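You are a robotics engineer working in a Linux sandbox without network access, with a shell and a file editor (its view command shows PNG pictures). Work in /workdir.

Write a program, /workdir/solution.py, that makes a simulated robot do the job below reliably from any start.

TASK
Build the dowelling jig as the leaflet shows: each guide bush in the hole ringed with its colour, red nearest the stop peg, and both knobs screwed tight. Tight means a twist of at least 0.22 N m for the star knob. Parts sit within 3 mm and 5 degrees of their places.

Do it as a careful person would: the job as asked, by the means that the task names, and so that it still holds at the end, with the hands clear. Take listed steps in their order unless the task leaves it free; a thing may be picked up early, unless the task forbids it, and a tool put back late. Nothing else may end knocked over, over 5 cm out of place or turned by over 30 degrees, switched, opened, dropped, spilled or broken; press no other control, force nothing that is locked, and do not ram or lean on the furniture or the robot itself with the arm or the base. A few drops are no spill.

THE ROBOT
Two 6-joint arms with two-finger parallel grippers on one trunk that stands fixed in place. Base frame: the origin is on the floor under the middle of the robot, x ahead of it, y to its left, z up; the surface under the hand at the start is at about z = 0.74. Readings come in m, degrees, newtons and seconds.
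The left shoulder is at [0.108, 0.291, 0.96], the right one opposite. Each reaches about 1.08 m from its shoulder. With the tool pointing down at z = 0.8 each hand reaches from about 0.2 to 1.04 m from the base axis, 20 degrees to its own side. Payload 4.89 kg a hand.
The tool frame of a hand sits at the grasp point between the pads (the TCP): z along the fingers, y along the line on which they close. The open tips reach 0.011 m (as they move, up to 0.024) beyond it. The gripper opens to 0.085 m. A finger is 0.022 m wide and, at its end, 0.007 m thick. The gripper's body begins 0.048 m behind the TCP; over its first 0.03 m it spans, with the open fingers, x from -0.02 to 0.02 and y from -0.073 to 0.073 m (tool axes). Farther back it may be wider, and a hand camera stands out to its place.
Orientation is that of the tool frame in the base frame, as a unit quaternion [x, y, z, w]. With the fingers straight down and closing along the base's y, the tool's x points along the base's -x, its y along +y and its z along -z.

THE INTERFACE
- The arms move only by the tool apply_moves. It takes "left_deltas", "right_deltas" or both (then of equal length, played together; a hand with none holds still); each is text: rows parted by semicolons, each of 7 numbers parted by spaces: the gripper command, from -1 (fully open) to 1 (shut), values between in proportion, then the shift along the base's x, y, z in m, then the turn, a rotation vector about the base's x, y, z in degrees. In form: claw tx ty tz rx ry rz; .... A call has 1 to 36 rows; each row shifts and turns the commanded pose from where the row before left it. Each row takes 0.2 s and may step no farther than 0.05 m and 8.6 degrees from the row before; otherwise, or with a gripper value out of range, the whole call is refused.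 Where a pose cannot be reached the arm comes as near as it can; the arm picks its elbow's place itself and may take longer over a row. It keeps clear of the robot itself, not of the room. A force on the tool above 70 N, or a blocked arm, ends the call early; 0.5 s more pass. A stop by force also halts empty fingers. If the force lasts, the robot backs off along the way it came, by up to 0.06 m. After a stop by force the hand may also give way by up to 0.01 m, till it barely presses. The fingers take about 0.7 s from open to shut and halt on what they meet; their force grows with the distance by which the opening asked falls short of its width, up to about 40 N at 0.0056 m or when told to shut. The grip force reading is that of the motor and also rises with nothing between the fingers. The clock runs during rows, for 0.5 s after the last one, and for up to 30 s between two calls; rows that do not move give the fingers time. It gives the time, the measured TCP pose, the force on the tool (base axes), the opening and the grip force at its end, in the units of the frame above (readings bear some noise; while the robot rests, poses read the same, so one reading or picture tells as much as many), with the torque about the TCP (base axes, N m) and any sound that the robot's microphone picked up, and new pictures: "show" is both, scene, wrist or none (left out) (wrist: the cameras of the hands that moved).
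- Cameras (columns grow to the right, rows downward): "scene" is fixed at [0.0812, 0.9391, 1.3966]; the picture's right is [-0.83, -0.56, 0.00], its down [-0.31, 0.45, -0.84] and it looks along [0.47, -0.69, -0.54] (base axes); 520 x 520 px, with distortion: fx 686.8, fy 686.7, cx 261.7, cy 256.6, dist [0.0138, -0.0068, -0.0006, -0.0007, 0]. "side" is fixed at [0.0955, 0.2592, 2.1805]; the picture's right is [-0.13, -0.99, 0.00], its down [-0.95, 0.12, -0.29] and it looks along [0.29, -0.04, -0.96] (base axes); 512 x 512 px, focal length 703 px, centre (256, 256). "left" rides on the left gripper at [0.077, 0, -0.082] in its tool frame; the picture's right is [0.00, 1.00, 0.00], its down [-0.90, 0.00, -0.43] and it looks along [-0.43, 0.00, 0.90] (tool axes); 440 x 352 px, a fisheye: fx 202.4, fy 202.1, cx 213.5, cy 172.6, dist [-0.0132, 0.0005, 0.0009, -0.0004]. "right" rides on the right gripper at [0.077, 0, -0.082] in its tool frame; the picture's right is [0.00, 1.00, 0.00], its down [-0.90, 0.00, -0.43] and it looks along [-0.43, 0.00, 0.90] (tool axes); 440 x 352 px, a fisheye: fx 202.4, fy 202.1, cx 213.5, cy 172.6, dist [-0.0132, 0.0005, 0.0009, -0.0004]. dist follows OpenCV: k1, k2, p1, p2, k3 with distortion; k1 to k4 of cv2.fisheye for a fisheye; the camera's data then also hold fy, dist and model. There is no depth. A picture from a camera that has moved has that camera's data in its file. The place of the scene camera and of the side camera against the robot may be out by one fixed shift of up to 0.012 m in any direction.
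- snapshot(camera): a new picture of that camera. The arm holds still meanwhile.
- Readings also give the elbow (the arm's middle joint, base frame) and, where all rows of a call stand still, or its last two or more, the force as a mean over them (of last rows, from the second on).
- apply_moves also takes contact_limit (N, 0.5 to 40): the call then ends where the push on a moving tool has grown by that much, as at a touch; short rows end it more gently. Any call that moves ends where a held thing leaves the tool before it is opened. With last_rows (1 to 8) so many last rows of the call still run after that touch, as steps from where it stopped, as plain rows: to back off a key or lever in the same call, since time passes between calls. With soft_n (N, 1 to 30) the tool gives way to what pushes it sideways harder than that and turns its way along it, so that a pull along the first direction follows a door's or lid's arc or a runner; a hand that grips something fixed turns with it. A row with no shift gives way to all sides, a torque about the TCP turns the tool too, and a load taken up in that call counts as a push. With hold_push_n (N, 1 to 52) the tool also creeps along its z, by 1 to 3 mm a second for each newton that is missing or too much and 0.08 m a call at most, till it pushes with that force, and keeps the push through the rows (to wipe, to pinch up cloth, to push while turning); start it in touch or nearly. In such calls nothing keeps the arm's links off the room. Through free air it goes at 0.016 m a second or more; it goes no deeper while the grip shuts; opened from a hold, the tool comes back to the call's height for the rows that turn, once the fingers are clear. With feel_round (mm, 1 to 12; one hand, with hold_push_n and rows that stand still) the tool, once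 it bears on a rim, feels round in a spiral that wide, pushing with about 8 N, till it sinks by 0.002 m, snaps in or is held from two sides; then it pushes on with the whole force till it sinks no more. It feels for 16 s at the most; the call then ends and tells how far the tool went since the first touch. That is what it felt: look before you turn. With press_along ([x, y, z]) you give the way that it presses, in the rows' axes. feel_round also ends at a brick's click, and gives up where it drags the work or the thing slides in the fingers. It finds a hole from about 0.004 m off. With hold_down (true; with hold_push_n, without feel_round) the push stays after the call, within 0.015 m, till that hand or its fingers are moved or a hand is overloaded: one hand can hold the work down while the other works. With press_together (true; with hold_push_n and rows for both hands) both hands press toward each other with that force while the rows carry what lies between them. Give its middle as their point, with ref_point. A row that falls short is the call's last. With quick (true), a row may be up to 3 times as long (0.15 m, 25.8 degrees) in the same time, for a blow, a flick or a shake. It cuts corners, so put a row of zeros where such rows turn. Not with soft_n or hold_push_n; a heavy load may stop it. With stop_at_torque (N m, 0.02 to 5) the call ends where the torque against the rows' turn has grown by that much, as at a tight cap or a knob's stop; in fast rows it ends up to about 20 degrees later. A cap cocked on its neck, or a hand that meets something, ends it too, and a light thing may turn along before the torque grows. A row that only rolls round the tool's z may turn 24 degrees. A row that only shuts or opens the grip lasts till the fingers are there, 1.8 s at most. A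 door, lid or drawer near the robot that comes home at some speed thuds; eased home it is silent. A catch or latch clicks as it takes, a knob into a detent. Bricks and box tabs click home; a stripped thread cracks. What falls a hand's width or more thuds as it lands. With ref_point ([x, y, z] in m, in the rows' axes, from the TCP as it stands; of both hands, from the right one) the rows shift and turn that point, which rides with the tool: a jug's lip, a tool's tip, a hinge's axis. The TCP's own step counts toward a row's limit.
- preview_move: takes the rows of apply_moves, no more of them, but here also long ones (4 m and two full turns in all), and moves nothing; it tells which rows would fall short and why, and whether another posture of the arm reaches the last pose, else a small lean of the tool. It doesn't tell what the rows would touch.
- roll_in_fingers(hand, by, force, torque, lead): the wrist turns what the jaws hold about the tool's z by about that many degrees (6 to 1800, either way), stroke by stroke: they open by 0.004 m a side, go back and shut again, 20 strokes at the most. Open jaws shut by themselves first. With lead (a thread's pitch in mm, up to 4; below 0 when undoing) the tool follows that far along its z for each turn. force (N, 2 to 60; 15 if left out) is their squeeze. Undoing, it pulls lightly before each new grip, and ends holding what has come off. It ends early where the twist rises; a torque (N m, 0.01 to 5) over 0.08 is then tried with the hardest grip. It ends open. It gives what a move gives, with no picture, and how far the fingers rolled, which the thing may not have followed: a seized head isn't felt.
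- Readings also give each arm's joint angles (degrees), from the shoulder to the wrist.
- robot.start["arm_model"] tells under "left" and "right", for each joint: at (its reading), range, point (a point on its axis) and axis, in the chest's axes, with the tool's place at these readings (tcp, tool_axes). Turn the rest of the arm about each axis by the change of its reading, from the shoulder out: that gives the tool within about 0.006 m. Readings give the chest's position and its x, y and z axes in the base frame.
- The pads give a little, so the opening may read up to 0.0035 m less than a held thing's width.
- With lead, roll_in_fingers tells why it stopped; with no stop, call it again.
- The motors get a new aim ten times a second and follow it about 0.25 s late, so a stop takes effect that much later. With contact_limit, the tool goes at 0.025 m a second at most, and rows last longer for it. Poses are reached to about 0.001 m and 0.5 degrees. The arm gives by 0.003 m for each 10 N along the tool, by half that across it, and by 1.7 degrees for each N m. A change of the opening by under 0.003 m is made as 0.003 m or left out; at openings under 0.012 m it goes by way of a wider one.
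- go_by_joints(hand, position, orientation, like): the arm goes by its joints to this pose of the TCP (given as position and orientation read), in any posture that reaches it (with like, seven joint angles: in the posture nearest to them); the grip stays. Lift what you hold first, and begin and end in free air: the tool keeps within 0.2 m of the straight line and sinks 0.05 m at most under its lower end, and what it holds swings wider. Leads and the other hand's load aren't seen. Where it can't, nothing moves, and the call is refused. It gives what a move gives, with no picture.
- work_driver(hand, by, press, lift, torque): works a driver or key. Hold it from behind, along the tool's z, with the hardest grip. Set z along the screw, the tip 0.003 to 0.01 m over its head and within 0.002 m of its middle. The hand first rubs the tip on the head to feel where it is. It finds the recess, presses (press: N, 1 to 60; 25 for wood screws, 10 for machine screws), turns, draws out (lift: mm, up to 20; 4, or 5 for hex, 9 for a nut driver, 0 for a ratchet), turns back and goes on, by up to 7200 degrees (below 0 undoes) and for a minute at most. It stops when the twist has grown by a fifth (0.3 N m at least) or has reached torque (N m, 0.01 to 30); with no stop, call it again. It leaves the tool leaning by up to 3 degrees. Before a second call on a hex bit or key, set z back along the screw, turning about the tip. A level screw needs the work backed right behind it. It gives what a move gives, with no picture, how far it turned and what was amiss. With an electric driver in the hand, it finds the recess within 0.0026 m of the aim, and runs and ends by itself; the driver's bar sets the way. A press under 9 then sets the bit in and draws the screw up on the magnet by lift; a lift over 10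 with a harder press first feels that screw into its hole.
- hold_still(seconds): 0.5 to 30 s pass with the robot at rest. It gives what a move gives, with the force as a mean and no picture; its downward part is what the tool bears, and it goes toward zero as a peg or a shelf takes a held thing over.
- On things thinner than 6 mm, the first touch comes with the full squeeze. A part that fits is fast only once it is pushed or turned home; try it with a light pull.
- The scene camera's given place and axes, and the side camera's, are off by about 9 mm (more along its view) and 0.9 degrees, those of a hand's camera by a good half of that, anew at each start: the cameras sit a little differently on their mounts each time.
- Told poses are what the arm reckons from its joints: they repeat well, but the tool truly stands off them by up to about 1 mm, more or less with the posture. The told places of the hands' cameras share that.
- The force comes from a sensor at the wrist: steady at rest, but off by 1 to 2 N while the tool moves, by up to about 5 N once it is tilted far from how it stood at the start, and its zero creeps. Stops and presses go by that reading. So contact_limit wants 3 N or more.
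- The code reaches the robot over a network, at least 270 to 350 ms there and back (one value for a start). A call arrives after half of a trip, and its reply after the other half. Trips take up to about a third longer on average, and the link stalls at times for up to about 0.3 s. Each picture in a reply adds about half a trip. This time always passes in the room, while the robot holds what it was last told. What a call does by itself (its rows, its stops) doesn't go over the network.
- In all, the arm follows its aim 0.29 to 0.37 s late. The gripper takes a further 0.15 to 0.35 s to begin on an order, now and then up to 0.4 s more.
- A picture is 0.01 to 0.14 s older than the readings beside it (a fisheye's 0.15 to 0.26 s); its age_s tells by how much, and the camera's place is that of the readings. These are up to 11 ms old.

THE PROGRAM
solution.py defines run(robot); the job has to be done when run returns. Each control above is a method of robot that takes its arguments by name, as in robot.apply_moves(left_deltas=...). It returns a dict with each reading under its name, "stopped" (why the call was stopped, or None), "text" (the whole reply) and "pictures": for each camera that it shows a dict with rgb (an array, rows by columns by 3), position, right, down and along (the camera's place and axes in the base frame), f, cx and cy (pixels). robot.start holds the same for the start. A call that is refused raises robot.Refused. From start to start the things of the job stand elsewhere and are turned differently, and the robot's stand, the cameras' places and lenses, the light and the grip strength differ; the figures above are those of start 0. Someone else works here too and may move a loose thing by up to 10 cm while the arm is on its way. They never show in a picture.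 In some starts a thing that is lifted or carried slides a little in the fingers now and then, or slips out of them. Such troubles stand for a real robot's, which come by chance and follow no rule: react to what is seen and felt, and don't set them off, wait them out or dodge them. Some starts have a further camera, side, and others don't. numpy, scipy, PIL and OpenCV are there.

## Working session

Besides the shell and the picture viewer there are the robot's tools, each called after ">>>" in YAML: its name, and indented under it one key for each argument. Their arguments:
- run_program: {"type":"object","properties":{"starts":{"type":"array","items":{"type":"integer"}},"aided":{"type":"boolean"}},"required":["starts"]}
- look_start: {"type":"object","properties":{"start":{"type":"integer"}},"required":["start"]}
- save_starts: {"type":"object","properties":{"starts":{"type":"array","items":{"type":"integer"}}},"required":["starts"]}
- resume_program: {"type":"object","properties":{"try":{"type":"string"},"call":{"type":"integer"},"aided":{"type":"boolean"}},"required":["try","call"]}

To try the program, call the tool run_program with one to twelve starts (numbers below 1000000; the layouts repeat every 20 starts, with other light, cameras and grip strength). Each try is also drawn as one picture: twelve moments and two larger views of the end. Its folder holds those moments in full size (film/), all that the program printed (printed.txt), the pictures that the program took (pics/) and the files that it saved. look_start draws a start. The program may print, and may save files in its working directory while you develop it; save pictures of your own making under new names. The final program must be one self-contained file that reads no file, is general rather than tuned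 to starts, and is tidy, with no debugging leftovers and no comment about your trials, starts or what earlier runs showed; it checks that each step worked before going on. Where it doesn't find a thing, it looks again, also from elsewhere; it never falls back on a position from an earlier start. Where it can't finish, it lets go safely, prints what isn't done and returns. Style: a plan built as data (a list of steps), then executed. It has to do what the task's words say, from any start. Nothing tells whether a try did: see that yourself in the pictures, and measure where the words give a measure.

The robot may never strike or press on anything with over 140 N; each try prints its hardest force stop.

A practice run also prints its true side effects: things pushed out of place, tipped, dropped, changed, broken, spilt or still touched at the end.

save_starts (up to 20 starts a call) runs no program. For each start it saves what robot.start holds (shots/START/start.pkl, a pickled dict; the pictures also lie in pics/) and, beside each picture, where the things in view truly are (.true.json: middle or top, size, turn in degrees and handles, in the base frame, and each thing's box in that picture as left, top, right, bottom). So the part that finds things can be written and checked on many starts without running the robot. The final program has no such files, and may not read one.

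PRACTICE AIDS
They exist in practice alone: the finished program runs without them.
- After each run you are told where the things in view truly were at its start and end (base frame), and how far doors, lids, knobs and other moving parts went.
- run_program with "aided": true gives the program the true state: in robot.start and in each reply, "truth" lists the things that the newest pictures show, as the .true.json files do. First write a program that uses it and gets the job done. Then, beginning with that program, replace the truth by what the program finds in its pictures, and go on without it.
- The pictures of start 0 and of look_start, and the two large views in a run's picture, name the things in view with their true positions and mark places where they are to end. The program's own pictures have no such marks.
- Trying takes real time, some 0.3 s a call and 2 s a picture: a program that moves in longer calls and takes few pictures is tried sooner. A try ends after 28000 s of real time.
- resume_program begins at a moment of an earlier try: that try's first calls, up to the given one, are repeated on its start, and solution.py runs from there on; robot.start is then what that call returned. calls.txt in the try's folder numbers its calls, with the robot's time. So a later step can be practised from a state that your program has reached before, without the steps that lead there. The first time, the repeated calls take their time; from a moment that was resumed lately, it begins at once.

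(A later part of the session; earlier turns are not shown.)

```bash
cd /workdir; cat src/70*.py | head -520
```

```text
# ---------------------------------------------------------------- picking up

MEETING = (0.48, 0.0, 0.93)
TIPPED, SLANT, BARRED, DRAG = 60, 20, 100, 20
SWINGS = (0, -14, 14, -22, 22, -30, 30)


@dataclass(eq=False)
class Hold:
    """The tool's pose in a part's frame, what the fingers span there, and a cost for being second best."""
    pose: np.ndarray
    width: float
    cost: float = 0.0


def hold_at(spot, width, depth=0.0, cost=0.0):
    """The hold that comes down a spot's z axis until the finger tips are so deep."""
    return Hold(spot @ shift(z=tip_reach(width) - depth) @ DOWN, width, cost)


def top_holds(kind, tips):
    """The holds from which a part can be put in place, with the finger tips at this height of it."""
    if kind.long:
        return [hold_at(turn(Z, end) @ shift(-offset * MM, 0, tips), kind.width, cost=0.02 * rank)
                for rank, offset in enumerate((25, 35, 12, -10)) for end in (0, 180)]
    spans = {yaw: max(kind.width, np.ptp(kind.solids[0].corners @ turn(Z, yaw)[:2, 1]))
             for yaw in range(0, 360, kind.period // 2 or 15)}
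    return [hold_at(turn(Z, yaw) @ shift(z=tips), span, cost=(span - kind.width) / (3 * MM))
            for yaw, span in spans.items()]


def tipped_holds(part):
    """The holds on a part that lies on its side or top which leave room for the other hand."""
    kind, lying = part.kind, lean_of(part.pose) < 135
    facing = turn(X, -90 if lying else 180)
    if kind.long:
        width = kind.deck - kind.solids[0].bottom if lying else kind.width
        return [hold_at(shift(x * MM, 0, kind.middle[2]) @ facing @ turn(Z, yaw), width, depth * MM,
                        cost=0.4 * (abs(x) > 45) + 0.3 * (depth < 9))
                for x in (-97, -45, 45, 97) for yaw in (0, 180) for depth in ((9, 1) if lying else (1,))]
    spot = shift(z=kind.stem - (13 if lying else 2) * MM) @ facing
    depth = ((part.pose @ spot)[2, 3] - part.foot[2] - 3.5 * MM) * lying
    return [hold_at(spot @ turn(Z, yaw), 2 * kind.solids[-1].corners.max(), depth)
            for yaw in range(-90, 270, 180 if lying else 30)]


def middle_holds(part):
    """The holds about the middle of a short part that lies on its side, across its girth or its ends."""
    length, girth = part.kind.deck, 2 * part.kind.solids[0].corners.max()
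    middle = carry(part.pose, length / 2 * Z)
    spot = invert(part.pose) @ flat_pose(*middle[:2], part.foot[2] + 3 * MM, yaw_of(part.pose))
    return ([hold_at(spot @ turn(Z, yaw), girth) for yaw in (-90, 90)]
            + [hold_at(spot @ shift(x=x * MM) @ turn(Z, yaw), length + 2 * MM, cost=0.02 * abs(x))
               for x in (-8, -4, 0, 4, 8) for yaw in (0, 180)])


def slanted(hold, angle):
    """The hold leant about the line on which the fingers close, which reaches nearer to the robot's body."""
    pivot = np.array([-np.sign(angle) * 6 * MM, 0, tip_reach(hold.width)])
    return Hold(hold.pose @ shift(z=-1.5 * MM) @ turn_about(pivot, Y, angle), hold.width, hold.cost + 0.5)


def on_its_side(pose):
    return TIPPED < lean_of(pose) < 135


def slant_of(load):
    """The angle by which the hold on a load is slanted."""
    by_ends = abs(load.pose[1, 2]) > 0.7
    ahead, _, down = load.pose[:3, 0 if load.kind.long or by_ends else 2]
    return -wrap(np.arctan2(ahead, down) / DEG, 90)


def makeshift(load):
    """Whether the hold on a load only serves to move it to open ground."""
    by_middle = not load.kind.long and on_its_side(DOWN @ load.pose) and invert(load.pose)[2, 3] > 5 * MM
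    return by_middle or abs(slant_of(load)) > SLANT / 2


def keep_out(thing):
    """Points that the hand is to keep off. Those of the leaflet stand out from it higher up, to allow for the wrist."""
    cloud = thing.cloud()
    return cloud - (thing.kind is LEAFLET) * np.outer(ramp(cloud[:, 2], TABLE, TABLE + 0.12), 14 * MM * X)


def crowding(tool, opening, things):
    """A cost that grows steeply as the hand comes near to things, or would meet the table."""
    gaps = np.array([gap_to(tool, opening, keep_out(thing)) for thing in things])
    lowest = tool[2, 3] + (hand_boxes(opening) * tool[2, :3]).min(1).sum(1).min()
    return np.exp(-gaps / (4 * MM)).sum() + max(TABLE - lowest, 0) / MM


def strain(arm, point):
    """A cost for stretching out to a point and for reaching over to the other arm's side."""
    across, beyond = -arm.sign * point[1], arm.overreach(point)
    return 0.5 * max(across, 0) + 0.3 * ramp(beyond, -0.06, -0.015) + BARRED * (across > 0.28 or beyond > -0.015)


def awkwardness(arm, tool):
    roll = abs(arm.heading(tool)[1])
    return 0.05 * (roll / 180) ** 2 + BARRED * (roll > 163) + strain(arm, tool[:3, 3])


def over_seat(bench, step):
    """About where the tool stands before it lowers a step's part."""
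    return carry(bench.base.pose @ step.seat, (step.entry + step.kind.grip_z + 0.03) * Z)


def cheapest(options):
    return min(options, key=lambda option: option[0])


def best_seat(bench, step, arm, hold):
    """Of the part's right poses on the jig, the one that suits this arm and hold best, after its cost."""
    options = []
    for yaw in range(0, 360, step.kind.period if step.kind.long else 15):
        seat = bench.base.pose @ step.seat @ turn(Z, yaw)
        tool = shift(z=step.short) @ seat @ hold
        options.append((crowding(tool, step.kind.width + SPARE, bench.things()) + awkwardness(arm, tool), seat))
    return cheapest(options)


def best_meeting(giver, kind, hold):
    """How to hand over a part so held: the cost, the part's pose in the air, and the other hand's hold on it.

    Hands that face each other meet higher up and aslant, which keeps both wrists bent.
    """
    angle = lean_of(hold @ DOWN)
    place = shift(*MEETING) @ flat_pose(0, 0, 0.12 * (angle > 135), 25 * giver.sign * (angle > 135))
    taking, facing = (place @ turn(X, sign * giver.sign * angle / 2) @ DOWN for sign in (1, -1))
    options = []
    for top in top_holds(kind, kind.grip_z if kind.long else max(kind.grip_z, kind.stem + MM)):
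        giving = taking @ invert(top.pose) @ hold
        askew = 1 - giving[:3, 2] @ facing[:3, 2]
        apart = abs(top.pose[0, 3] - hold[0, 3]) if kind.long else 0.07
        roll = abs(giver.heading(giving)[1])
        cost = 200 * askew + (roll / 180) ** 2 + 20 * abs(apart - 0.07) + BARRED * (roll > 135 or apart < 0.06)
        options.append((cost + top.cost, taking @ invert(top.pose), top))
    return cheapest(options)


def sequel_cost(bench, step, arm, hold):
    """A cost for what follows a grip: setting the part down to grip it anew, handing it over, and putting it in."""
    if makeshift(Thing(step.kind, invert(hold))):
        return 8
    if lean_of(hold @ DOWN) > TIPPED:
        return best_meeting(arm, step.kind, hold)[0] + min(strain(arm.other, over_seat(bench, step)), 2)
    seating = best_seat(bench, step, arm, hold)[0] if step.kind.long else 0
    return min(seating, 4) + min(strain(arm, over_seat(bench, step)), 2)


def choose_hold(bench, step, part):
    """The arm, hold and opening, within reach, that keep farthest from everything else, now and later."""
    kind = part.kind
    holds = tipped_holds(part) if lean_of(part.pose) > TIPPED else top_holds(kind, kind.grip_z)
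    around, options = bench.around(part), []
    hemmed_in = all(crowding(part.pose @ hold.pose, hold.width + SPARE / 2, around) > 0.9 for hold in holds)
    slants = [-SLANT, SLANT]
    if hemmed_in and on_its_side(part.pose) and not kind.long:
        holds, slants = middle_holds(part), slants + [-SLANT / 2, SLANT / 2]
    for hold in holds + [slanted(hold, angle) for hold in holds for angle in slants]:
        tool = part.pose @ hold.pose
        now, opening = cheapest([(crowding(tool, hold.width + spare, around) + cost, hold.width + spare)
                                 for spare, cost in ((SPARE, 0), (SPARE / 2, 0.15))])
        now += sum(distance(tool, failed) < 5 * MM and np.linalg.norm(turn_between(tool, failed)) < 40
                   for failed in bench.failed_grips)
        for arm in bench.rig.arms:
            if arm.overreach(tool[:3, 3]) < -8 * MM:
                cost = hold.cost + now + awkwardness(arm, tool) + 10 * bench.cramped(arm, tool, 0)
                options.append((cost + sequel_cost(bench, step, arm, hold.pose), arm, hold, opening))
    for _, arm, hold, opening in sorted(options, key=lambda option: option[0]):
        print(f'  hold cost {_:.2f}', arm.side, round(arm.heading(part.pose @ hold.pose)[1]), hold.pose[:3, 3] / MM, round(opening / MM))  # DEV
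        bench.park(arm.other)
        if arm.reaches(bench.route(arm, shift(x=-0.005, z=-0.005) @ part.pose @ hold.pose)):
            return arm, hold, opening
    raise Lost(part, 'is out of reach')


def nearest_twin(thing, pose):
    """Of the poses in which a thing looks the same, the one nearest to a pose."""
    skew = yaw_of(invert(pose) @ thing.pose)
    return thing.pose @ turn(Z, (wrap(skew, thing.kind.period) if thing.kind.period else 0) - skew)


def drag_clear(bench, arm, part):
    """Sets the shut fingers on a part that is too hemmed in to be gripped, and draws it toward open ground."""
    around = bench.around(part)
    others = np.concatenate([thing.cloud()[:, :2] for thing in around])

    def room(point):
        return min(np.linalg.norm(others - point, axis=1).min(), cv2.pointPolygonTest(bench.rig.table, point, True))

    way = max(circle(2 * DRAG), key=lambda way: sum(room(part.middle[:2] + share * way) for share in (0.5, 1, 2)))
    spot, bearing = part.middle[:2] + 3 * MM * unit(way), np.arctan2(way[1], way[0]) / DEG
    tools = [hand_pose(*spot, part.top + tip_reach(0), bearing + yaw) for yaw in (0, 180)]
    tool = min(tools, key=lambda tool: crowding(tool, 0, around) + awkwardness(arm, tool))
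    arm.go(at_height(arm.pose, part.top + 0.08))
    arm.set_opening(0)
    blocked = bench.come_down(arm, shift(z=0.01) @ tool)
    if not blocked and arm.go(shift(z=-4 * MM) @ tool, stride=0.002, contact_limit=3):
        arm.go(shift(*way) @ arm.pose, stride=0.002, hold_push_n=4)
    note('dragged', way / MM, (arm.pose[:3, 3] - tool[:3, 3]) / MM, arm.read('force'))  # DEV
    arm.go(shift(z=0.02) @ arm.pose, stride=0.005)


def reach_for(bench, arm, part, hold):
    """Brings the open hand down round a part, looking twice on the way. Tells whether it got deep enough to grip."""
    clear = part.top + 5 * MM - carry(part.pose @ hold.pose, tip_reach(hold.width) * Z)[2]
    for move, back in ((partial(bench.come_down, arm), clear + 0.05), (arm.feel_to, clear)):
        if move(part.pose @ hold.pose @ shift(z=-back), rest=3, show='wrist'):
            note('blocked', back, (invert(part.pose @ hold.pose) @ arm.pose)[:3, 3] / MM, arm.read('force'))  # DEV
            return False
        seen = follow(part, [arm.view()], bench.things(but=part))
        print(f'  seen {seen.match:.2f}', (seen.middle - part.middle)[:2] / MM, round(lean_of(seen.pose)))  # DEV
        if seen.match < part.kind.least_match * (0.6 if np.linalg.norm(seen.middle - part.middle) < 2 * MM else 1):
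            bench.failed_grips.append(part.pose @ hold.pose)
            raise Lost(part, 'is not where it was')
        part.pose = nearest_twin(seen, part.pose)
    arm.feel_to(part.pose @ hold.pose)
    note('at', (invert(part.pose @ hold.pose) @ arm.pose)[:3, 3] / MM, arm.rig.reading['stopped'])  # DEV
    return distance(arm.pose, part.pose @ hold.pose) < max(3 * MM, 0.45 * (clear - 5 * MM))


def take_hold(bench, step):
    """Grips the nearest part that will do for a step."""
    seat = carry(bench.base.pose, step.seat[:3, 3])
    parts = [thing for thing in bench.loose if thing.kind.name == step.kind.name]
    part = min(parts, key=lambda thing: np.linalg.norm(thing.middle - seat))
    arm, hold, arm.asked_opening = choose_hold(bench, step, part)
    reached = reach_for(bench, arm, part, hold)
    tool = part.pose @ hold.pose
    miss = carry(invert(arm.pose), tool[:3, 3])
    if not reached or not arm.grip(Thing(part.kind, shift(miss[0], 0, miss[2]) @ invert(hold.pose)), hold.width):
        bench.failed_grips.append(tool)
        lodged = any(thing.contains(part.foot + (3 * MM - part.kind.perch) * Z, 0) for thing in bench.things(but=part))
        if crowding(tool, arm.opening, bench.around(part)) > 0.7 and not lodged:
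            drag_clear(bench, arm, part)
        raise Lost(part, 'could not be gripped')
    bench.loose.remove(part)


def lift(arm, height, most_pull):
    part = arm.held
    if arm.go(shift(z=height) @ arm.pose, stride=0.005, rest=0, contact_limit=most_pull):
        arm.release()
        raise Lost(part, 'does not come free')


def sight_load(arm, view):
    """Measures how the part lies in the fingers, and tells how well it showed.

    A short one slides only along them. A knob may also swing between them, and cannot be screwed on then.
    """
    kind, axes, guesses = arm.load.kind, view.tool[:3, :3], []
    view.held = []
    way, slides = axes[:, 0 if kind.long else 2], np.arange(-7, 7.1, 0.5) * MM
    may_swing = kind is KNOB and lean_of(DOWN @ arm.load.pose) < TIPPED
    for swing in SWINGS if may_swing else [0]:
        pose = turn_about(arm.held.middle, axes[:, 1], swing) @ arm.held.pose
        matches = edge_match(kind, pose, [view], [], np.outer(slides, way), width=2.0, facing=[way])
        matches *= ramp(np.abs(slides), 40 * MM, 0)
        guesses.append((0.12 * bool(swing) - matches.max(), shift(*way * slides[matches.argmax()]) @ pose))
    guess = cheapest(guesses)[1]
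    if kind.long:
        seen = refine(kind, guess, [view], [], (2, 0.4, 1.5, 0.3, 3, 1), axes, reaches=(5, 3, 2, 1.5))
    else:
        seen = refine(kind, guess, [view], [], (0.5, 0.4, 2.5, 0.3, 0.5, 3), axes, reaches=(2, 1.5, 1.5))
    load = Thing(kind, invert(view.tool) @ seen.pose)
    print(f'  load {seen.match:.2f}', (load.middle - arm.load.middle) / MM, turn_between(arm.load.pose, load.pose), arm.opening)  # DEV
    if seen.match > kind.least_match:
        arm.load = load
    if may_swing and makeshift(arm.load):
        raise Misheld(f'the {kind.name} has swung in the fingers')
    view.held = [arm.held]
    return seen.match


def hand_over(bench, giver):
    """Passes a tipped part to the other hand, which takes it from its top."""
    taker, kind = giver.other, giver.load.kind
    _, in_air, top = best_meeting(giver, kind, invert(giver.load.pose))
    sight_load(giver, bench.look_from(giver, in_air @ invert(giver.load.pose)))
    taking = giver.held.pose @ top.pose
    taker.asked_opening = top.width + SPARE
    taker.go(*bench.route(taker, taking @ shift(z=-0.1)), taking @ shift(z=-0.04))
    taker.feel_to(taking)
    note('meet', (invert(taking) @ taker.pose)[:3, 3] / MM, turn_between(taking, taker.pose), bench.rig.reading['stopped'], giver.read('joint angles'), taker.read('joint angles'))  # DEV
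    taken = distance(taker.pose, taking) < 3 * MM and taker.grip(Thing(kind, invert(top.pose)), top.width)
    if taken:
        giver.release()
        giver.go(giver.pose @ shift(z=-0.035), stride=0.02)
    taker.go(taker.pose @ shift(z=-0.08), stride=0.02)
    if not taken or taker.opening > top.width + 0.6 * MM:
        raise Misheld(f'the {kind.name} was not handed over squarely')


# ---------------------------------------------------------------- putting in place

KNOB_TORQUE, THREAD_PITCH = 0.35, 1.25
MOST_SLIDE, SEAT_TOLERANCE, LEAST_LOAD_MATCH = 9 * MM, 3 * MM, 0.33


def doubt_hold(bench, step, why):
    """Has the part gripped anew, unless that has been done twice already to no avail."""
    bench.doubted.append(step)
    if bench.doubted.count(step) <= 2:
        raise Misheld(f'the {step.name} {why}')


def line_up(bench, step, arm):
    """Sights the part and the jig, brings the part just over its place, and tells its pose there."""
    on_base = invert(bench.base.pose) @ best_seat(bench, step, arm, invert(arm.load.pose))[1]
    hover = bench.base.pose @ shift(y=-on_base[1, 3]) @ on_base @ invert(arm.load.pose)
    views = [bench.look_from(arm, at_height(hover, TRAVEL_Z))]
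    first_match = sight_load(arm, views[0])
    if not bench.sight_jig(views, ends=not step.kind.long):
        bench.find_jig()
        views = []
    views.append(bench.look_from(arm, shift(z=step.entry + 0.015) @ bench.base.pose @ on_base @ invert(arm.load.pose)))
    last_match = sight_load(arm, views[-1])
    faint = last_match < min(LEAST_LOAD_MATCH, 0.7 * first_match) or max(first_match, last_match) < LEAST_LOAD_MATCH
    if faint:
        doubt_hold(bench, step, 'has shifted in the fingers')
    if not bench.sight_jig(views):
        raise Misfit('the jig is not where it was')
    seat = bench.base.pose @ on_base
    arm.go(shift(z=step.entry + 4 * MM) @ seat @ invert(arm.load.pose), stride=0.01, rest=2)
    return seat


def height_over(arm, seat):
    return arm.held.pose[2, 3] - seat[2, 3]


def note(*words):  # DEV
    print('  ' + ' '.join(str(word)[:70] for word in words))  # DEV


def report(arm, seat, what):  # DEV
    off = invert(seat) @ arm.pose @ arm.load.pose  # DEV
    print(f'  {what}', off[:3, 3] / MM, turn_between(np.eye(4), off), arm.read('force'), arm.read('wrist_torque')[2], arm.opening, [l[:14] + l[44:80] for l in arm.rig.reading['text'].split('\n') if not l.startswith(('left', 'right', 't:', 'chest', 'truth'))])  # DEV


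def lower(step, arm, seat):
    """Lowers the part toward its seat for as long as it gets on, and tells how high over it it is then."""
    goal, before = step.short or -1.5 * MM, np.inf
    while goal + MM < height_over(arm, seat) < before - MM:
        before = height_over(arm, seat)
        arm.go(shift(z=goal - before) @ arm.pose, stride=0.003, contact_limit=6)
        report(arm, seat, 'lowered')  # DEV
    return height_over(arm, seat)


def give_up(step, arm, how):
    """Draws the part back, gently enough to leave the jig where it is."""
    lift(arm, step.entry + 5 * MM, most_pull=5)
    raise Misfit(f'the {step.name} {how}')


def enter(step, arm, seat, push=10):
    """Lowers the part into its hole or over its stud, feeling for the way if it, or one end of it, meets the rim."""
    if lower(step, arm, seat) > (SEAT_TOLERANCE if step.kind.long else step.entry - 4 * MM):
        arm.go(rest=3, hold_push_n=push, feel_round=4)
        report(arm, seat, 'felt')  # DEV
        found = 'held from two sides' in arm.rig.reading['text']
        if lower(step, arm, seat) > step.entry - (0 if found else 4 * MM):
            give_up(step, arm, 'does not go in')


def press_home(step, arm, seat):
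    enter(step, arm, seat)
    for force in (12, 28):
        arm.go(rest=10, hold_push_n=force)
        report(arm, seat, 'pushed')  # DEV
        if height_over(arm, seat) < 1.5 * MM:
            break
    if height_over(arm, seat) > MOST_SLIDE:
        give_up(step, arm, 'does not go home')
    arm.release()


def slip_on(step, arm, seat):
    """Lets a loose part slide down its stud. A hard push on the stud's end would tip it out of the fingers."""
    enter(step, arm, seat, push=4)
    arm.release()


def tighten(arm):
    """Rolls a knob in the fingers until it is tight."""
    for _ in range(4):
        text = arm.rig.call('roll_in_fingers', hand=arm.side, by=1800, force=15, torque=KNOB_TORQUE,
                            lead=THREAD_PITCH)['text']
        note('rolled', arm.pose[:3, 3] / MM, [l for l in text.split('\n') if not l.startswith(('left', 'right', 't:', 'chest', 'truth'))][-1:], text.split('rolled')[1][:7])  # DEV
        arm.asked_opening = arm.opening
        if 'torque asked for' in text or 'nothing' in text:
            break
    return 'torque asked for' in text


def screw_tight(step, arm, seat):
    if height_over(arm, seat) > step.entry - 4 * MM:
        enter(step, arm, seat)
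    arm.load = None
    if not tighten(arm):
        raise Lost(Thing(step.kind, seat), 'does not come tight')


def check_seated(bench, step, arm):
    """Looks from two sides whether the part sits in its place, and from two more before it judges that it does not."""
    part = Thing(step.kind, bench.base.pose @ step.seat)
    for z, yaws in ((0.92, (-50, 50)), (0.9, (-100, 0, 100))):
        views = bench.look_closely(part.middle, z, yaws, arm)
        if not bench.sight_jig(views, [part], ends=not step.kind.long):
            bench.find_jig()
        part.pose = bench.base.pose @ step.seat
        seen = follow(part, views, bench.things(), rise=3, tip=0.5)
        ends = [part.kind.middle + x * part.kind.long * X for x in (-0.1, 0.1)]
        offsets = carry(seen.pose, ends) - carry(part.pose, ends)
        off = np.linalg.norm(np.maximum(offsets, offsets * (1, 1, 0.5)), axis=1).max()
        print(f'  placed {seen.match:.2f}', (invert(part.pose) @ seen.pose)[:3, 3] / MM, f'{off / MM:.1f}')  # DEV
        if seen.match > 0.22 and off < SEAT_TOLERANCE:
            spin = yaw_of(invert(part.pose) @ seen.pose) if part.kind is KNOB else 0
            return bench.fitted.append(Thing(part.kind, part.pose @ turn(Z, spin)))
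    raise Lost(part, 'does not sit in its place')


def free_place(bench, arm):
    """The tool's pose that stands the hand's load on a free piece of the table which both arms reach."""
    others, options = KDTree(np.concatenate([thing.cloud()[:, :2] for thing in bench.things()])), []
    for yaw in range(-90, 91, 45) if arm.load.kind.long else [90]:
        level = turn(Z, yaw) @ DOWN @ turn(Y, slant_of(arm.load))
        cloud = carry(level, arm.load.cloud()[::3])
        height = TABLE + max(-cloud[:, 2].min(), tip_reach(arm.opening) + MM)
        for spot in ground_grid((0.39, 0.76, -0.45, 0.46), 0.03, height).reshape(-1, 3):
            tool, footprint = shift(*spot) @ level, (spot + cloud)[:, :2]
            inset = min(cv2.pointPolygonTest(bench.rig.table, point, True) for point in footprint[::3].tolist())
            room = min(others.query(footprint)[0].min(), inset - 0.025)
            cost = BARRED * ramp(room, 0.03, 0) ** 3 + awkwardness(arm, tool) + min(strain(arm.other, spot), 2)
            options.append((cost + distance(tool, arm.pose), tool))
    options.sort(key=lambda option: option[0])
    print('  free', [round(o[0], 2) for o in options[:100:20]])  # DEV
    return cheapest((cost + crowding(tool, arm.opening + SPARE, bench.things())
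                     + BARRED * bench.cramped(arm, tool, 0.02), tool) for cost, tool in options[:100])[1]


def put_away(bench, arm):
    """Sets the hand's load down, and gives it as it was let go."""
    bench.come_down(arm, free_place(bench, arm))
    arm.go(rest=8, hold_push_n=5)
    part = arm.held
    arm.release()
    return part
```

```bash
cd /workdir; sed -n 150,330p runs/043_start300/out.txt | cut -c1-200; cat src/80*.py
```

```text
  at [ 0.26  0.08 -0.51] None
  grip 0.0259 20.1
  load 0.64 [-0.07  0.27 -0.75] [-0.    0.01 -0.  ] 0.0259
  jig 0.51 [-1.38  0.41] 0.23 [0.55]
  load 0.64 [0.06 0.15 0.5 ] [-0.   -0.03  0.  ] 0.0259
  jig 0.49 [0.09 0.2 ] -0.06 [0.54]
Trouble: the washer was let fall over its seat.
washer [(0.4, array([676.79, -71.74, 741.5 ]), 0), (0.39, array([692.06, -82.26, 741.5 ]), 0), (0.37, array([724.36, 683.38, 741.5 ]), 0), (0.35, array([364.3 , 681.35, 741.5 ]), 0)]
  again [(0.34, array([441.47, 194.08, 759.5 ]), 0), (0.32, array([ 364.82, -463.89,  741.5 ]), 0), (0.31, array([619.65, 242.51, 765.44]), 0)]
FOUND washer 0.78 [523.62  30.22 818.45] 0 true [(array([524.,  31., 817.]), 0, -114.0), (array([ 470., -187.,  763.]), 0, -90.0)]
  hold cost 0.01 left -35 [ 0.    0.   22.28] 36
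  seen 0.71 [-0.91  1.22] 0
  seen 0.73 [ 0.66 -0.42] 0
  at [-0.36 -0.34 -0.27] None
  grip 0.0253 20.2
  jig 0.52 [ 1.32 -0.47] -0.13 [0.52]
  placed 0.75 [ 0.83 -0.36 -1.08] 1.1
SECOND WASHER 227 924.1
  hold cost 6.27 left 44 [ 0.    0.   22.28] 36
  seen 0.00 [-10. -10.] 0
Trouble: the washer is not where it was.
washer [(0.62, array([ 468.71, -187.36,  763.5 ]), 0), (0.59, array([ 467.78, -186.84,  759.5 ]), 0)]
  again [(0.62, array([ 468.85, -186.9 ,  763.5 ]), 0), (0.58, array([ 469.32, -188.22,  759.5 ]), 0), (0.44, array([674.58, -72.76, 741.5 ]), 0)]
FOUND washer 0.62 [ 468.85 -186.9   763.5 ] 0 true [(array([524.,  31., 817.]), 0, -113.0), (array([ 470., -187.,  763.]), 0, -90.0)]
  hold cost 0.09 left -7 [ 0.    0.   18.78] 36
  seen 0.64 [ 0.83 -0.59] 0
  seen 0.68 [-0.05  0.08] 0
  at [-0.48 -0.54 -0.81] None
  grip 0.0259 19.9
  load 0.51 [-0.02 -0.15  0.82] [-0.   -0.01 -0.  ] 0.0259
  jig 0.57 [ 0.17 -0.34] 0.01 [0.57]
  load 0.55 [-0.   -0.13  0.2 ] [ 0.   -0.02  0.  ] 0.0259
  jig 0.60 [0.2  0.16] -0.06 [0.6]
  lowered [ 0.58  1.91 12.97] [-0.11  0.15  0.08] [0.4, -0.4, 0.0] 0.01 0.0259 ['stopped in rowhe tool changed by as much as was as']
  lowered [ 0.48  1.93 11.97] [-0.11  0.15  0.08] [0.0, -0.9, 0.2] 0.01 0.0259 ['stopped in rowhe tool changed by as much as was as']
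  jig 0.56 [-0.08  0.19] 0.01 [0.52]
  placed 0.31 [4.42 0.12 0.16] 4.4
  jig 0.59 [-0.08  0.11] 0.12 [0.55]
  placed 0.25 [ 0.81 -4.17 -1.14] 4.3
Trouble: the washer does not sit in its place.
washer [(0.44, array([679.79, -70.67, 741.5 ]), 0), (0.37, array([713.68, 685.77, 741.5 ]), 0), (0.36, array([441.68, 193.64, 759.5 ]), 0), (0.36, array([364.78, 680.94, 741.5 ]), 0)]
  again [(0.42, array([616.17, 239.97, 765.41]), 0), (0.32, array([440.54, 191.47, 763.5 ]), 0), (0.32, array([678.61, -73.31, 741.5 ]), 0)]
FOUND washer 0.42 [616.17 239.97 765.41] 0 true [(array([524.,  31., 817.]), 0, -113.0), (array([601., 224., 831.]), 52, -5.0)]
  hold cost 7.01 left -24 [ 0.    0.   22.28] 31
  blocked 0.05950000000000007 [ -0.13   0.23 -72.41] [0.6, -0.6, 0.2]
  dragged [15.64 12.47] [-0.22  1.66 65.69] [0.6, -0.4, 0.0]
Trouble: the washer could not be gripped.
washer [(0.56, array([610.06, 236.17, 817.44]), 0), (0.38, array([720.77, 685.03, 741.5 ]), 0), (0.37, array([676.15, -70.74, 741.5 ]), 0), (0.35, array([365.55, 680.59, 741.5 ]), 0)]
  again [(0.56, array([610.03, 235.94, 817.44]), 0), (0.34, array([441.73, 193.95, 759.5 ]), 0), (0.32, array([516.71, 336.19, 763.5 ]), 0)]
FOUND washer 0.56 [610.03 235.94 817.44] 0 true [(array([530.,  43., 817.]), 0, -114.0), (array([610., 237., 817.]), 0, 1.0)]
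  hold cost 0.06 left 66 [ 0.    0.   22.28] 36
  seen 0.56 [-0.17  0.09] 0
  seen 0.63 [0.06 0.16] 0
  at [-0.49  0.19 -0.57] None
  grip 0.0259 19.7
  load 0.53 [-0.06 -0.07 -1.56] [ 0.    0.01 -0.  ] 0.0259
  jig 0.59 [ 6.69 11.28] -0.72 [0.58]
  load 0.55 [-0.02 -0.03  0.09] [-0.    0.02  0.  ] 0.0259
  jig 0.62 [-0.07  0.15] -0.03 [0.62]
  lowered [-0.33 -0.69 18.64] [-0.03  0.05  0.2 ] [0.5, -0.8, 0.3] 0.01 0.0259 ['stopped in rowhe tool changed by as much as was as']
  lowered [-0.37 -0.6  18.24] [-0.03  0.05  0.2 ] [1.0, -0.5, -0.3] 0.01 0.0259 ['stopped in rowhe tool changed by as much as was as']
  felt [-0.77 -0.4   2.34] [-0.26  0.31  0.2 ] [0.2, -0.4, 0.7] 0.01 0.0259 ['the left tool 0.0002, 0.0007, -0.0154]', 'stopped in rowars again, or is held from two sides']
  jig 0.57 [-0.04 -0.05] -0.09 [0.55]
  placed 0.74 [ 0.38 -0.14 -0.99] 0.6
FIRST KNOB 336 1450.5
  hold cost 0.17 right -15 [ 0.    0.   26.46] 46
  seen 0.75 [0.44 0.31] 0
  seen 0.64 [-0.26  0.28] 0
  at [-0.63  0.26 -0.04] None
  grip 0.0352 19.4
  load 0.61 [-0.03  0.33 -0.36] [ 0.01  0.03 -0.29] 0.0352
  jig 0.56 [-0.56  0.23] -0.21 [0.57]
  load 0.58 [-0.04  0.27  0.45] [ 0.01  0.02 -0.1 ] 0.0352
  jig 0.50 [-0.06  0.12] 0.03 [0.48]
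Trouble: the star knob was let fall over its seat.
star knob [(0.72, array([678.54, -78.82, 756.  ]), 0), (0.23, array([591.78, 282.22, 758.22]), 90), (0.18, array([585.84,   1.43, 782.21]), 46)]
  again [(0.77, array([678.26, -78.58, 756.  ]), 0), (0.26, array([527.66,  18.76, 782.13]), 90), (0.24, array([591.56, 282.82, 758.22]), 90)]
FOUND star knob 0.77 [678.26 -78.58 756.  ] 0 true [(array([529.,  43., 837.]), 0, -53.0), (array([679., -78., 751.]), 0, 61.0)]
  hold cost 0.17 right -20 [ 0.    0.   26.46] 46
  seen 0.72 [0.36 0.52] 0
  seen 0.72 [-0.51 -0.07] 0
  at [-0.19 -0.07 -0.05] None
  grip 0.0352 19.7
  load 0.63 [-0.07  0.4  -0.5 ] [ 0.02  0.07 -0.39] 0.0352
  jig 0.42 [0.24 0.27] -0.21 [0.43]
  load 0.53 [-0.05  0.21  0.32] [ 0.01  0.06 -0.09] 0.0352
  jig 0.42 [-0.15  0.19] 0.18 [0.44]
  lowered [ 0.59 -0.03 25.76] [-0.05 -0.07  0.16] [0.0, 1.6, 2.8] -0.01 0.0352 ['stopped in rowthe tool changed by as much as was a']
  felt [-3.16  0.73 25.76] [-0.27  0.22 -0.15] [-3.0, -1.1, 9.3] -0.08 0.0352 ['the right tool-0.002, -0.0026, 0.0002]']
  lowered [-3.19  0.77 25.96] [-0.08  0.09 -0.09] [0.2, 0.9, 3.4] -0.02 0.0352 ['stopped in rowthe tool changed by as much as was a']
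Trouble: the first knob does not go in.
  find_jig 0.52 [ 0.27 -0.78] 0.19 [0.52 0.52 0.12 0.09]
  load 0.63 [-0.09  0.06 -4.16] [-0.    0.06  0.45] 0.0352
  jig 0.43 [-0.34  0.24] -0.52 [0.44]
  load 0.52 [-0.08 -0.03  0.19] [-0.01  0.05  0.27] 0.0352
  jig 0.42 [0.07 0.06] 0.19 [0.43]
  lowered [ 0.51 -0.04 29.65] [ 0.07 -0.23 -0.01] [0.3, 0.5, 3.8] -0.02 0.0352 ['stopped in rowthe tool changed by as much as was a']
  felt [-2.35  1.1  29.64] [-0.4   0.08 -0.42] [2.7, -1.2, 6.3] -0.02 0.0352 ['the right tool-0.0026, -0.002, 0.0]']
  lowered [-2.25  1.29 29.84] [-0.12  0.31 -0.58] [0.6, 0.6, 3.2] -0.03 0.0352 ['stopped in rowthe tool changed by as much as was a']
Trouble: the first knob does not go in.
  free [np.float64(0.17), np.float64(0.27), np.float64(0.32), np.float64(0.44), np.float64(1.03)]
star knob [(0.76, array([449.45, -29.46, 756.  ]), 0), (0.27, array([593.64, 282.42, 758.22]), 90)]
  again [(0.77, array([449.07, -29.77, 756.  ]), 0), (0.23, array([597.84, 281.84, 758.22]), 90), (0.16, array([583.74,   4.85, 782.31]), 46)]
FOUND star knob 0.77 [449.07 -29.77 756.  ] 0 true [(array([529.,  43., 837.]), 0, -53.0), (array([451., -29., 751.]), 0, 150.0)]
  hold cost 0.17 right -8 [ 0.    0.   26.46] 46
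  seen 0.80 [-0.25  0.56] 0
  seen 0.74 [0.2  0.26] 0
  at [ 0.02 -0.17 -0.45] None
  grip 0.0355 19.9
  load 0.65 [-0.08  0.31  0.69] [ 0.02  0.07 -0.24] 0.0355
  jig 0.42 [ 0.07 -0.42] -0.19 [0.42]
  load 0.48 [-0.09 -0.06 -0.49] [-0.    0.04  0.01] 0.0355
  jig 0.42 [-0.06  0.3 ] 0.19 [0.41]
  lowered [ 0.93 -0.38 24.7 ] [ 0.17 -0.43 -0.21] [0.8, 1.1, 2.6] 0.0 0.0352 ['stopped in rowthe tool changed by as much as was a']
  felt [-1.63  0.72 25.  ] [-0.28  0.14 -0.78] [0.9, -3.2, 9.6] -0.06 0.0352 ['the right tool-0.0021, -0.0016, 0.0003]']
  lowered [-1.06  1.24 25.4 ] [-0.34  0.04 -1.04] [0.9, -0.1, 3.5] -0.02 0.0352 ['stopped in rowthe tool changed by as much as was a']
Trouble: the first knob does not go in.
  find_jig 0.52 [ 0.23 -0.61] 0.24 [0.52 0.52 0.12 0.06]
  load 0.62 [-0.    0.28 -3.42] [ 0.01 -0.02  0.13] 0.0352
  jig 0.45 [-0.45  0.17] -0.3 [0.47]
  load 0.51 [-0.11  0.25 -0.24] [0.01 0.06 0.51] 0.0352
  jig 0.42 [0.05 0.25] -0.01 [0.43]
  lowered [ 0.39 -0.21 28.77] [-0.03 -0.68 -0.12] [0.6, 1.4, 2.4] -0.02 0.0352 ['stopped in rowthe tool changed by as much as was a']
  felt [ 1.16  2.03 28.86] [-0.42 -0.01 -0.54] [-3.6, -1.2, 9.8] -0.1 0.0352 ['the right tool-0.0014, 0.002, 0.0001]']
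  lowered [ 1.62  1.82 29.06] [-0.32 -0.08 -0.54] [-0.4, 1.0, 2.5] -0.01 0.0352 ['stopped in rowthe tool changed by as much as was a']
Trouble: the first knob does not go in.
  free [np.float64(0.17), np.float64(0.27), np.float64(0.33), np.float64(0.44), np.float64(1.19)]
star knob [(0.77, array([449.24, -30.75, 756.  ]), 0), (0.32, array([592.35, 280.89, 758.22]), 90), (0.19, array([547.04,  13.37, 782.31]), 46)]
  again [(0.68, array([449.5, -31.1, 756. ]), 0), (0.33, array([522.55,  20.32, 782.22]), 90), (0.26, array([594.  , 281.82, 758.22]), 90)]
FOUND star knob 0.68 [449.5 -31.1 756. ] 0 true [(array([529.,  43., 837.]), 0, -50.0), (array([450., -31., 751.]), 0, -150.0)]
  hold cost 0.17 right -7 [ 0.    0.   26.46] 46
  seen 0.80 [-0.25  0.51] 0
  seen 0.71 [-0.24 -0.3 ] 0
  at [ 0.01 -0.82 -0.54] None
  grip 0.0355 19.5
  load 0.63 [-0.05  0.36  0.34] [ 0.01  0.06 -0.67] 0.0352
  jig 0.41 [-0.23 -0.19] 0.02 [0.41]
  load 0.51 [-0.05  0.11 -0.47] [ 0.    0.02 -0.17] 0.0352
  jig 0.41 [0.11 0.2 ] 0.05 [0.4]
  lowered [-0.06 -0.03 25.43] [ 0.08  0.02 -0.18] [-0.7, 1.2, 2.7] 0.0 0.0352 ['stopped in rowthe tool changed by as much as was a']
  felt [-0.68 -0.02 25.43] [ 0.02 -0.08 -0.6 ] [2.6, 0.2, 9.0] -0.02 0.0352 ['the right tool-0.0003, -0.0005, 0.0001]']
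  lowered [-0.64 -0.05 25.53] [-0.05 -0.17 -0.6 ] [0.4, 1.1, 2.8] -0.02 0.0352 ['stopped in rowthe tool changed by as much as was a']
Trouble: the first knob does not go in.
Stopped, as the first knob could not be fitted.
  free [np.float64(0.17), np.float64(0.26), np.float64(0.32), np.float64(0.44), np.float64(1.27)]
Not done: first knob


# ---------------------------------------------------------------- the plan

ATTEMPTS = 12


@dataclass(eq=False)
class Step:
    """A part, its seat on the base, and how it is put there.

    entry: how far over its seat the part first meets its hole or stud.
    short: how far over its seat it is let go, where the fingers cannot follow it down.
    """
    name: str
    kind: Kind
    action: callable
    seat: np.ndarray
    entry: float
    short: float = 0.0


def in_hole(kind, x, y, z):
    return Step(kind.name, kind, press_home, shift(x * MM, y * MM, z * MM - kind.stem), kind.stem)


def on_stud(name, kind, action, x, z, short=0):
    return Step(name, kind, action, shift(x * MM, STUD_Y * MM, z * MM), (STUD_TOP - z) * MM, short * MM)


BAR_Z = BASE_TOP + SPACER_HEIGHT
BAR_TOP = BAR_Z + BAR_HEIGHT
STUDS = {'first': -STUD_X, 'second': STUD_X}

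PLAN = [
    in_hole(PEG, PEG_X, PEG_Y, BASE_TOP),
    in_hole(FENCE, 0, FENCE_Y, BASE_TOP),
    *(on_stud(f'{which} spacer', SPACER, slip_on, x, BASE_TOP, short=4) for which, x in STUDS.items()),
    on_stud('guide bar', BAR, press_home, 0, BAR_Z),
    *(in_hole(kind, RINGS[kind.paint][0], STUD_Y, BAR_TOP) for kind in (RED, YELLOW, BLUE)),
    *(on_stud(f'{which} washer', WASHER, slip_on, x, BAR_TOP, short=7) for which, x in STUDS.items()),
    *(on_stud(f'{which} knob', KNOB, screw_tight, x, BAR_TOP + WASHER_HEIGHT) for which, x in STUDS.items()),
]


def put_in(bench, step):
    """Takes a step's part, or goes on with it if it is in a hand, and puts it in its place. Tells which arm did."""
    rig = bench.rig
    if not rig.holder:
        take_hold(bench, step)
        arm, seat = rig.holder, bench.base.pose @ step.seat
        x, y, z = carry(invert(seat), arm.held.pose[:3, 3])
        if np.hypot(x, y) < SEAT_TOLERANCE and z < step.entry - 4 * MM and not step.kind.long:
            step.action(step, arm, seat)
            return arm
        lift(arm, 0.02, most_pull=8)
    if makeshift(rig.holder.load):
        raise Misheld(f'the {step.name} has to be moved to open ground first')
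    as_it_lay = DOWN @ rig.holder.load.pose
    if lean_of(as_it_lay) > TIPPED:
        hand_over(bench, rig.holder)
    if step.kind is BAR and on_its_side(as_it_lay):
        raise Misheld(f'the {step.name} lay on its edge, and has to be laid flat to tell its faces apart')
    arm = rig.holder
    strains = {each: strain(each, over_seat(bench, step)) for each in rig.arms}
    if max(strains[arm], best_seat(bench, step, arm, invert(arm.load.pose))[0]) > min(strains.values()) + BARRED / 2:
        doubt_hold(bench, step, 'is held so that the hand cannot get to its place')
    step.action(step, arm, line_up(bench, step, arm))
    return arm


def carry_out(bench, step):
    """Does a step and checks it.

    A lost part is looked for. If a part fails to go in, the jig is looked for; the second time, the part is set down
    and gripped anew.
    """
    lost, placed_by, misfits, stuck = None, None, 0, False
    for _ in range(ATTEMPTS):
        try:
            if stuck:
                bench.park_both()
            if misfits >= 2:
                lost, misfits = put_away(bench, bench.rig.holder), 0
            elif misfits:
                bench.find_jig()
            if lost:
                bench.find_again(lost, bench.base.pose @ step.seat)
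                lost = None
            placed_by = placed_by or put_in(bench, step)
            return check_seated(bench, step, placed_by)
        except Trouble as trouble:
            print(f'Trouble: {trouble}.')
            stuck = isinstance(trouble, Stuck)
            misfits += {Misfit: 1, Misheld: 2}.get(type(trouble), 0)
            if isinstance(trouble, Lost):
                lost, placed_by, misfits = trouble.thing, None, 0
    raise Trouble(f'the {step.name} could not be fitted')


def run(robot):
    bench, to_do = Bench(Rig(robot)), list(PLAN)
    try:
        bench.survey([step.kind for step in PLAN])
        while to_do:
            print(to_do[0].name.upper(), len(robot.log), bench.rig.reading['t'])  # DEV
            carry_out(bench, to_do[0])
            to_do.pop(0)
    except (Trouble, robot.Refused) as trouble:
        print(f'Stopped, as {trouble}.')
    try:
        while bench.rig.holder:
            put_away(bench, bench.rig.holder)
        bench.park_both()
    except (Trouble, robot.Refused) as trouble:
        print(f'The hands could not be cleared, as {trouble}.')
    print('Not done: ' + ', '.join(step.name for step in to_do) if to_do else 'The jig is built.')
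```

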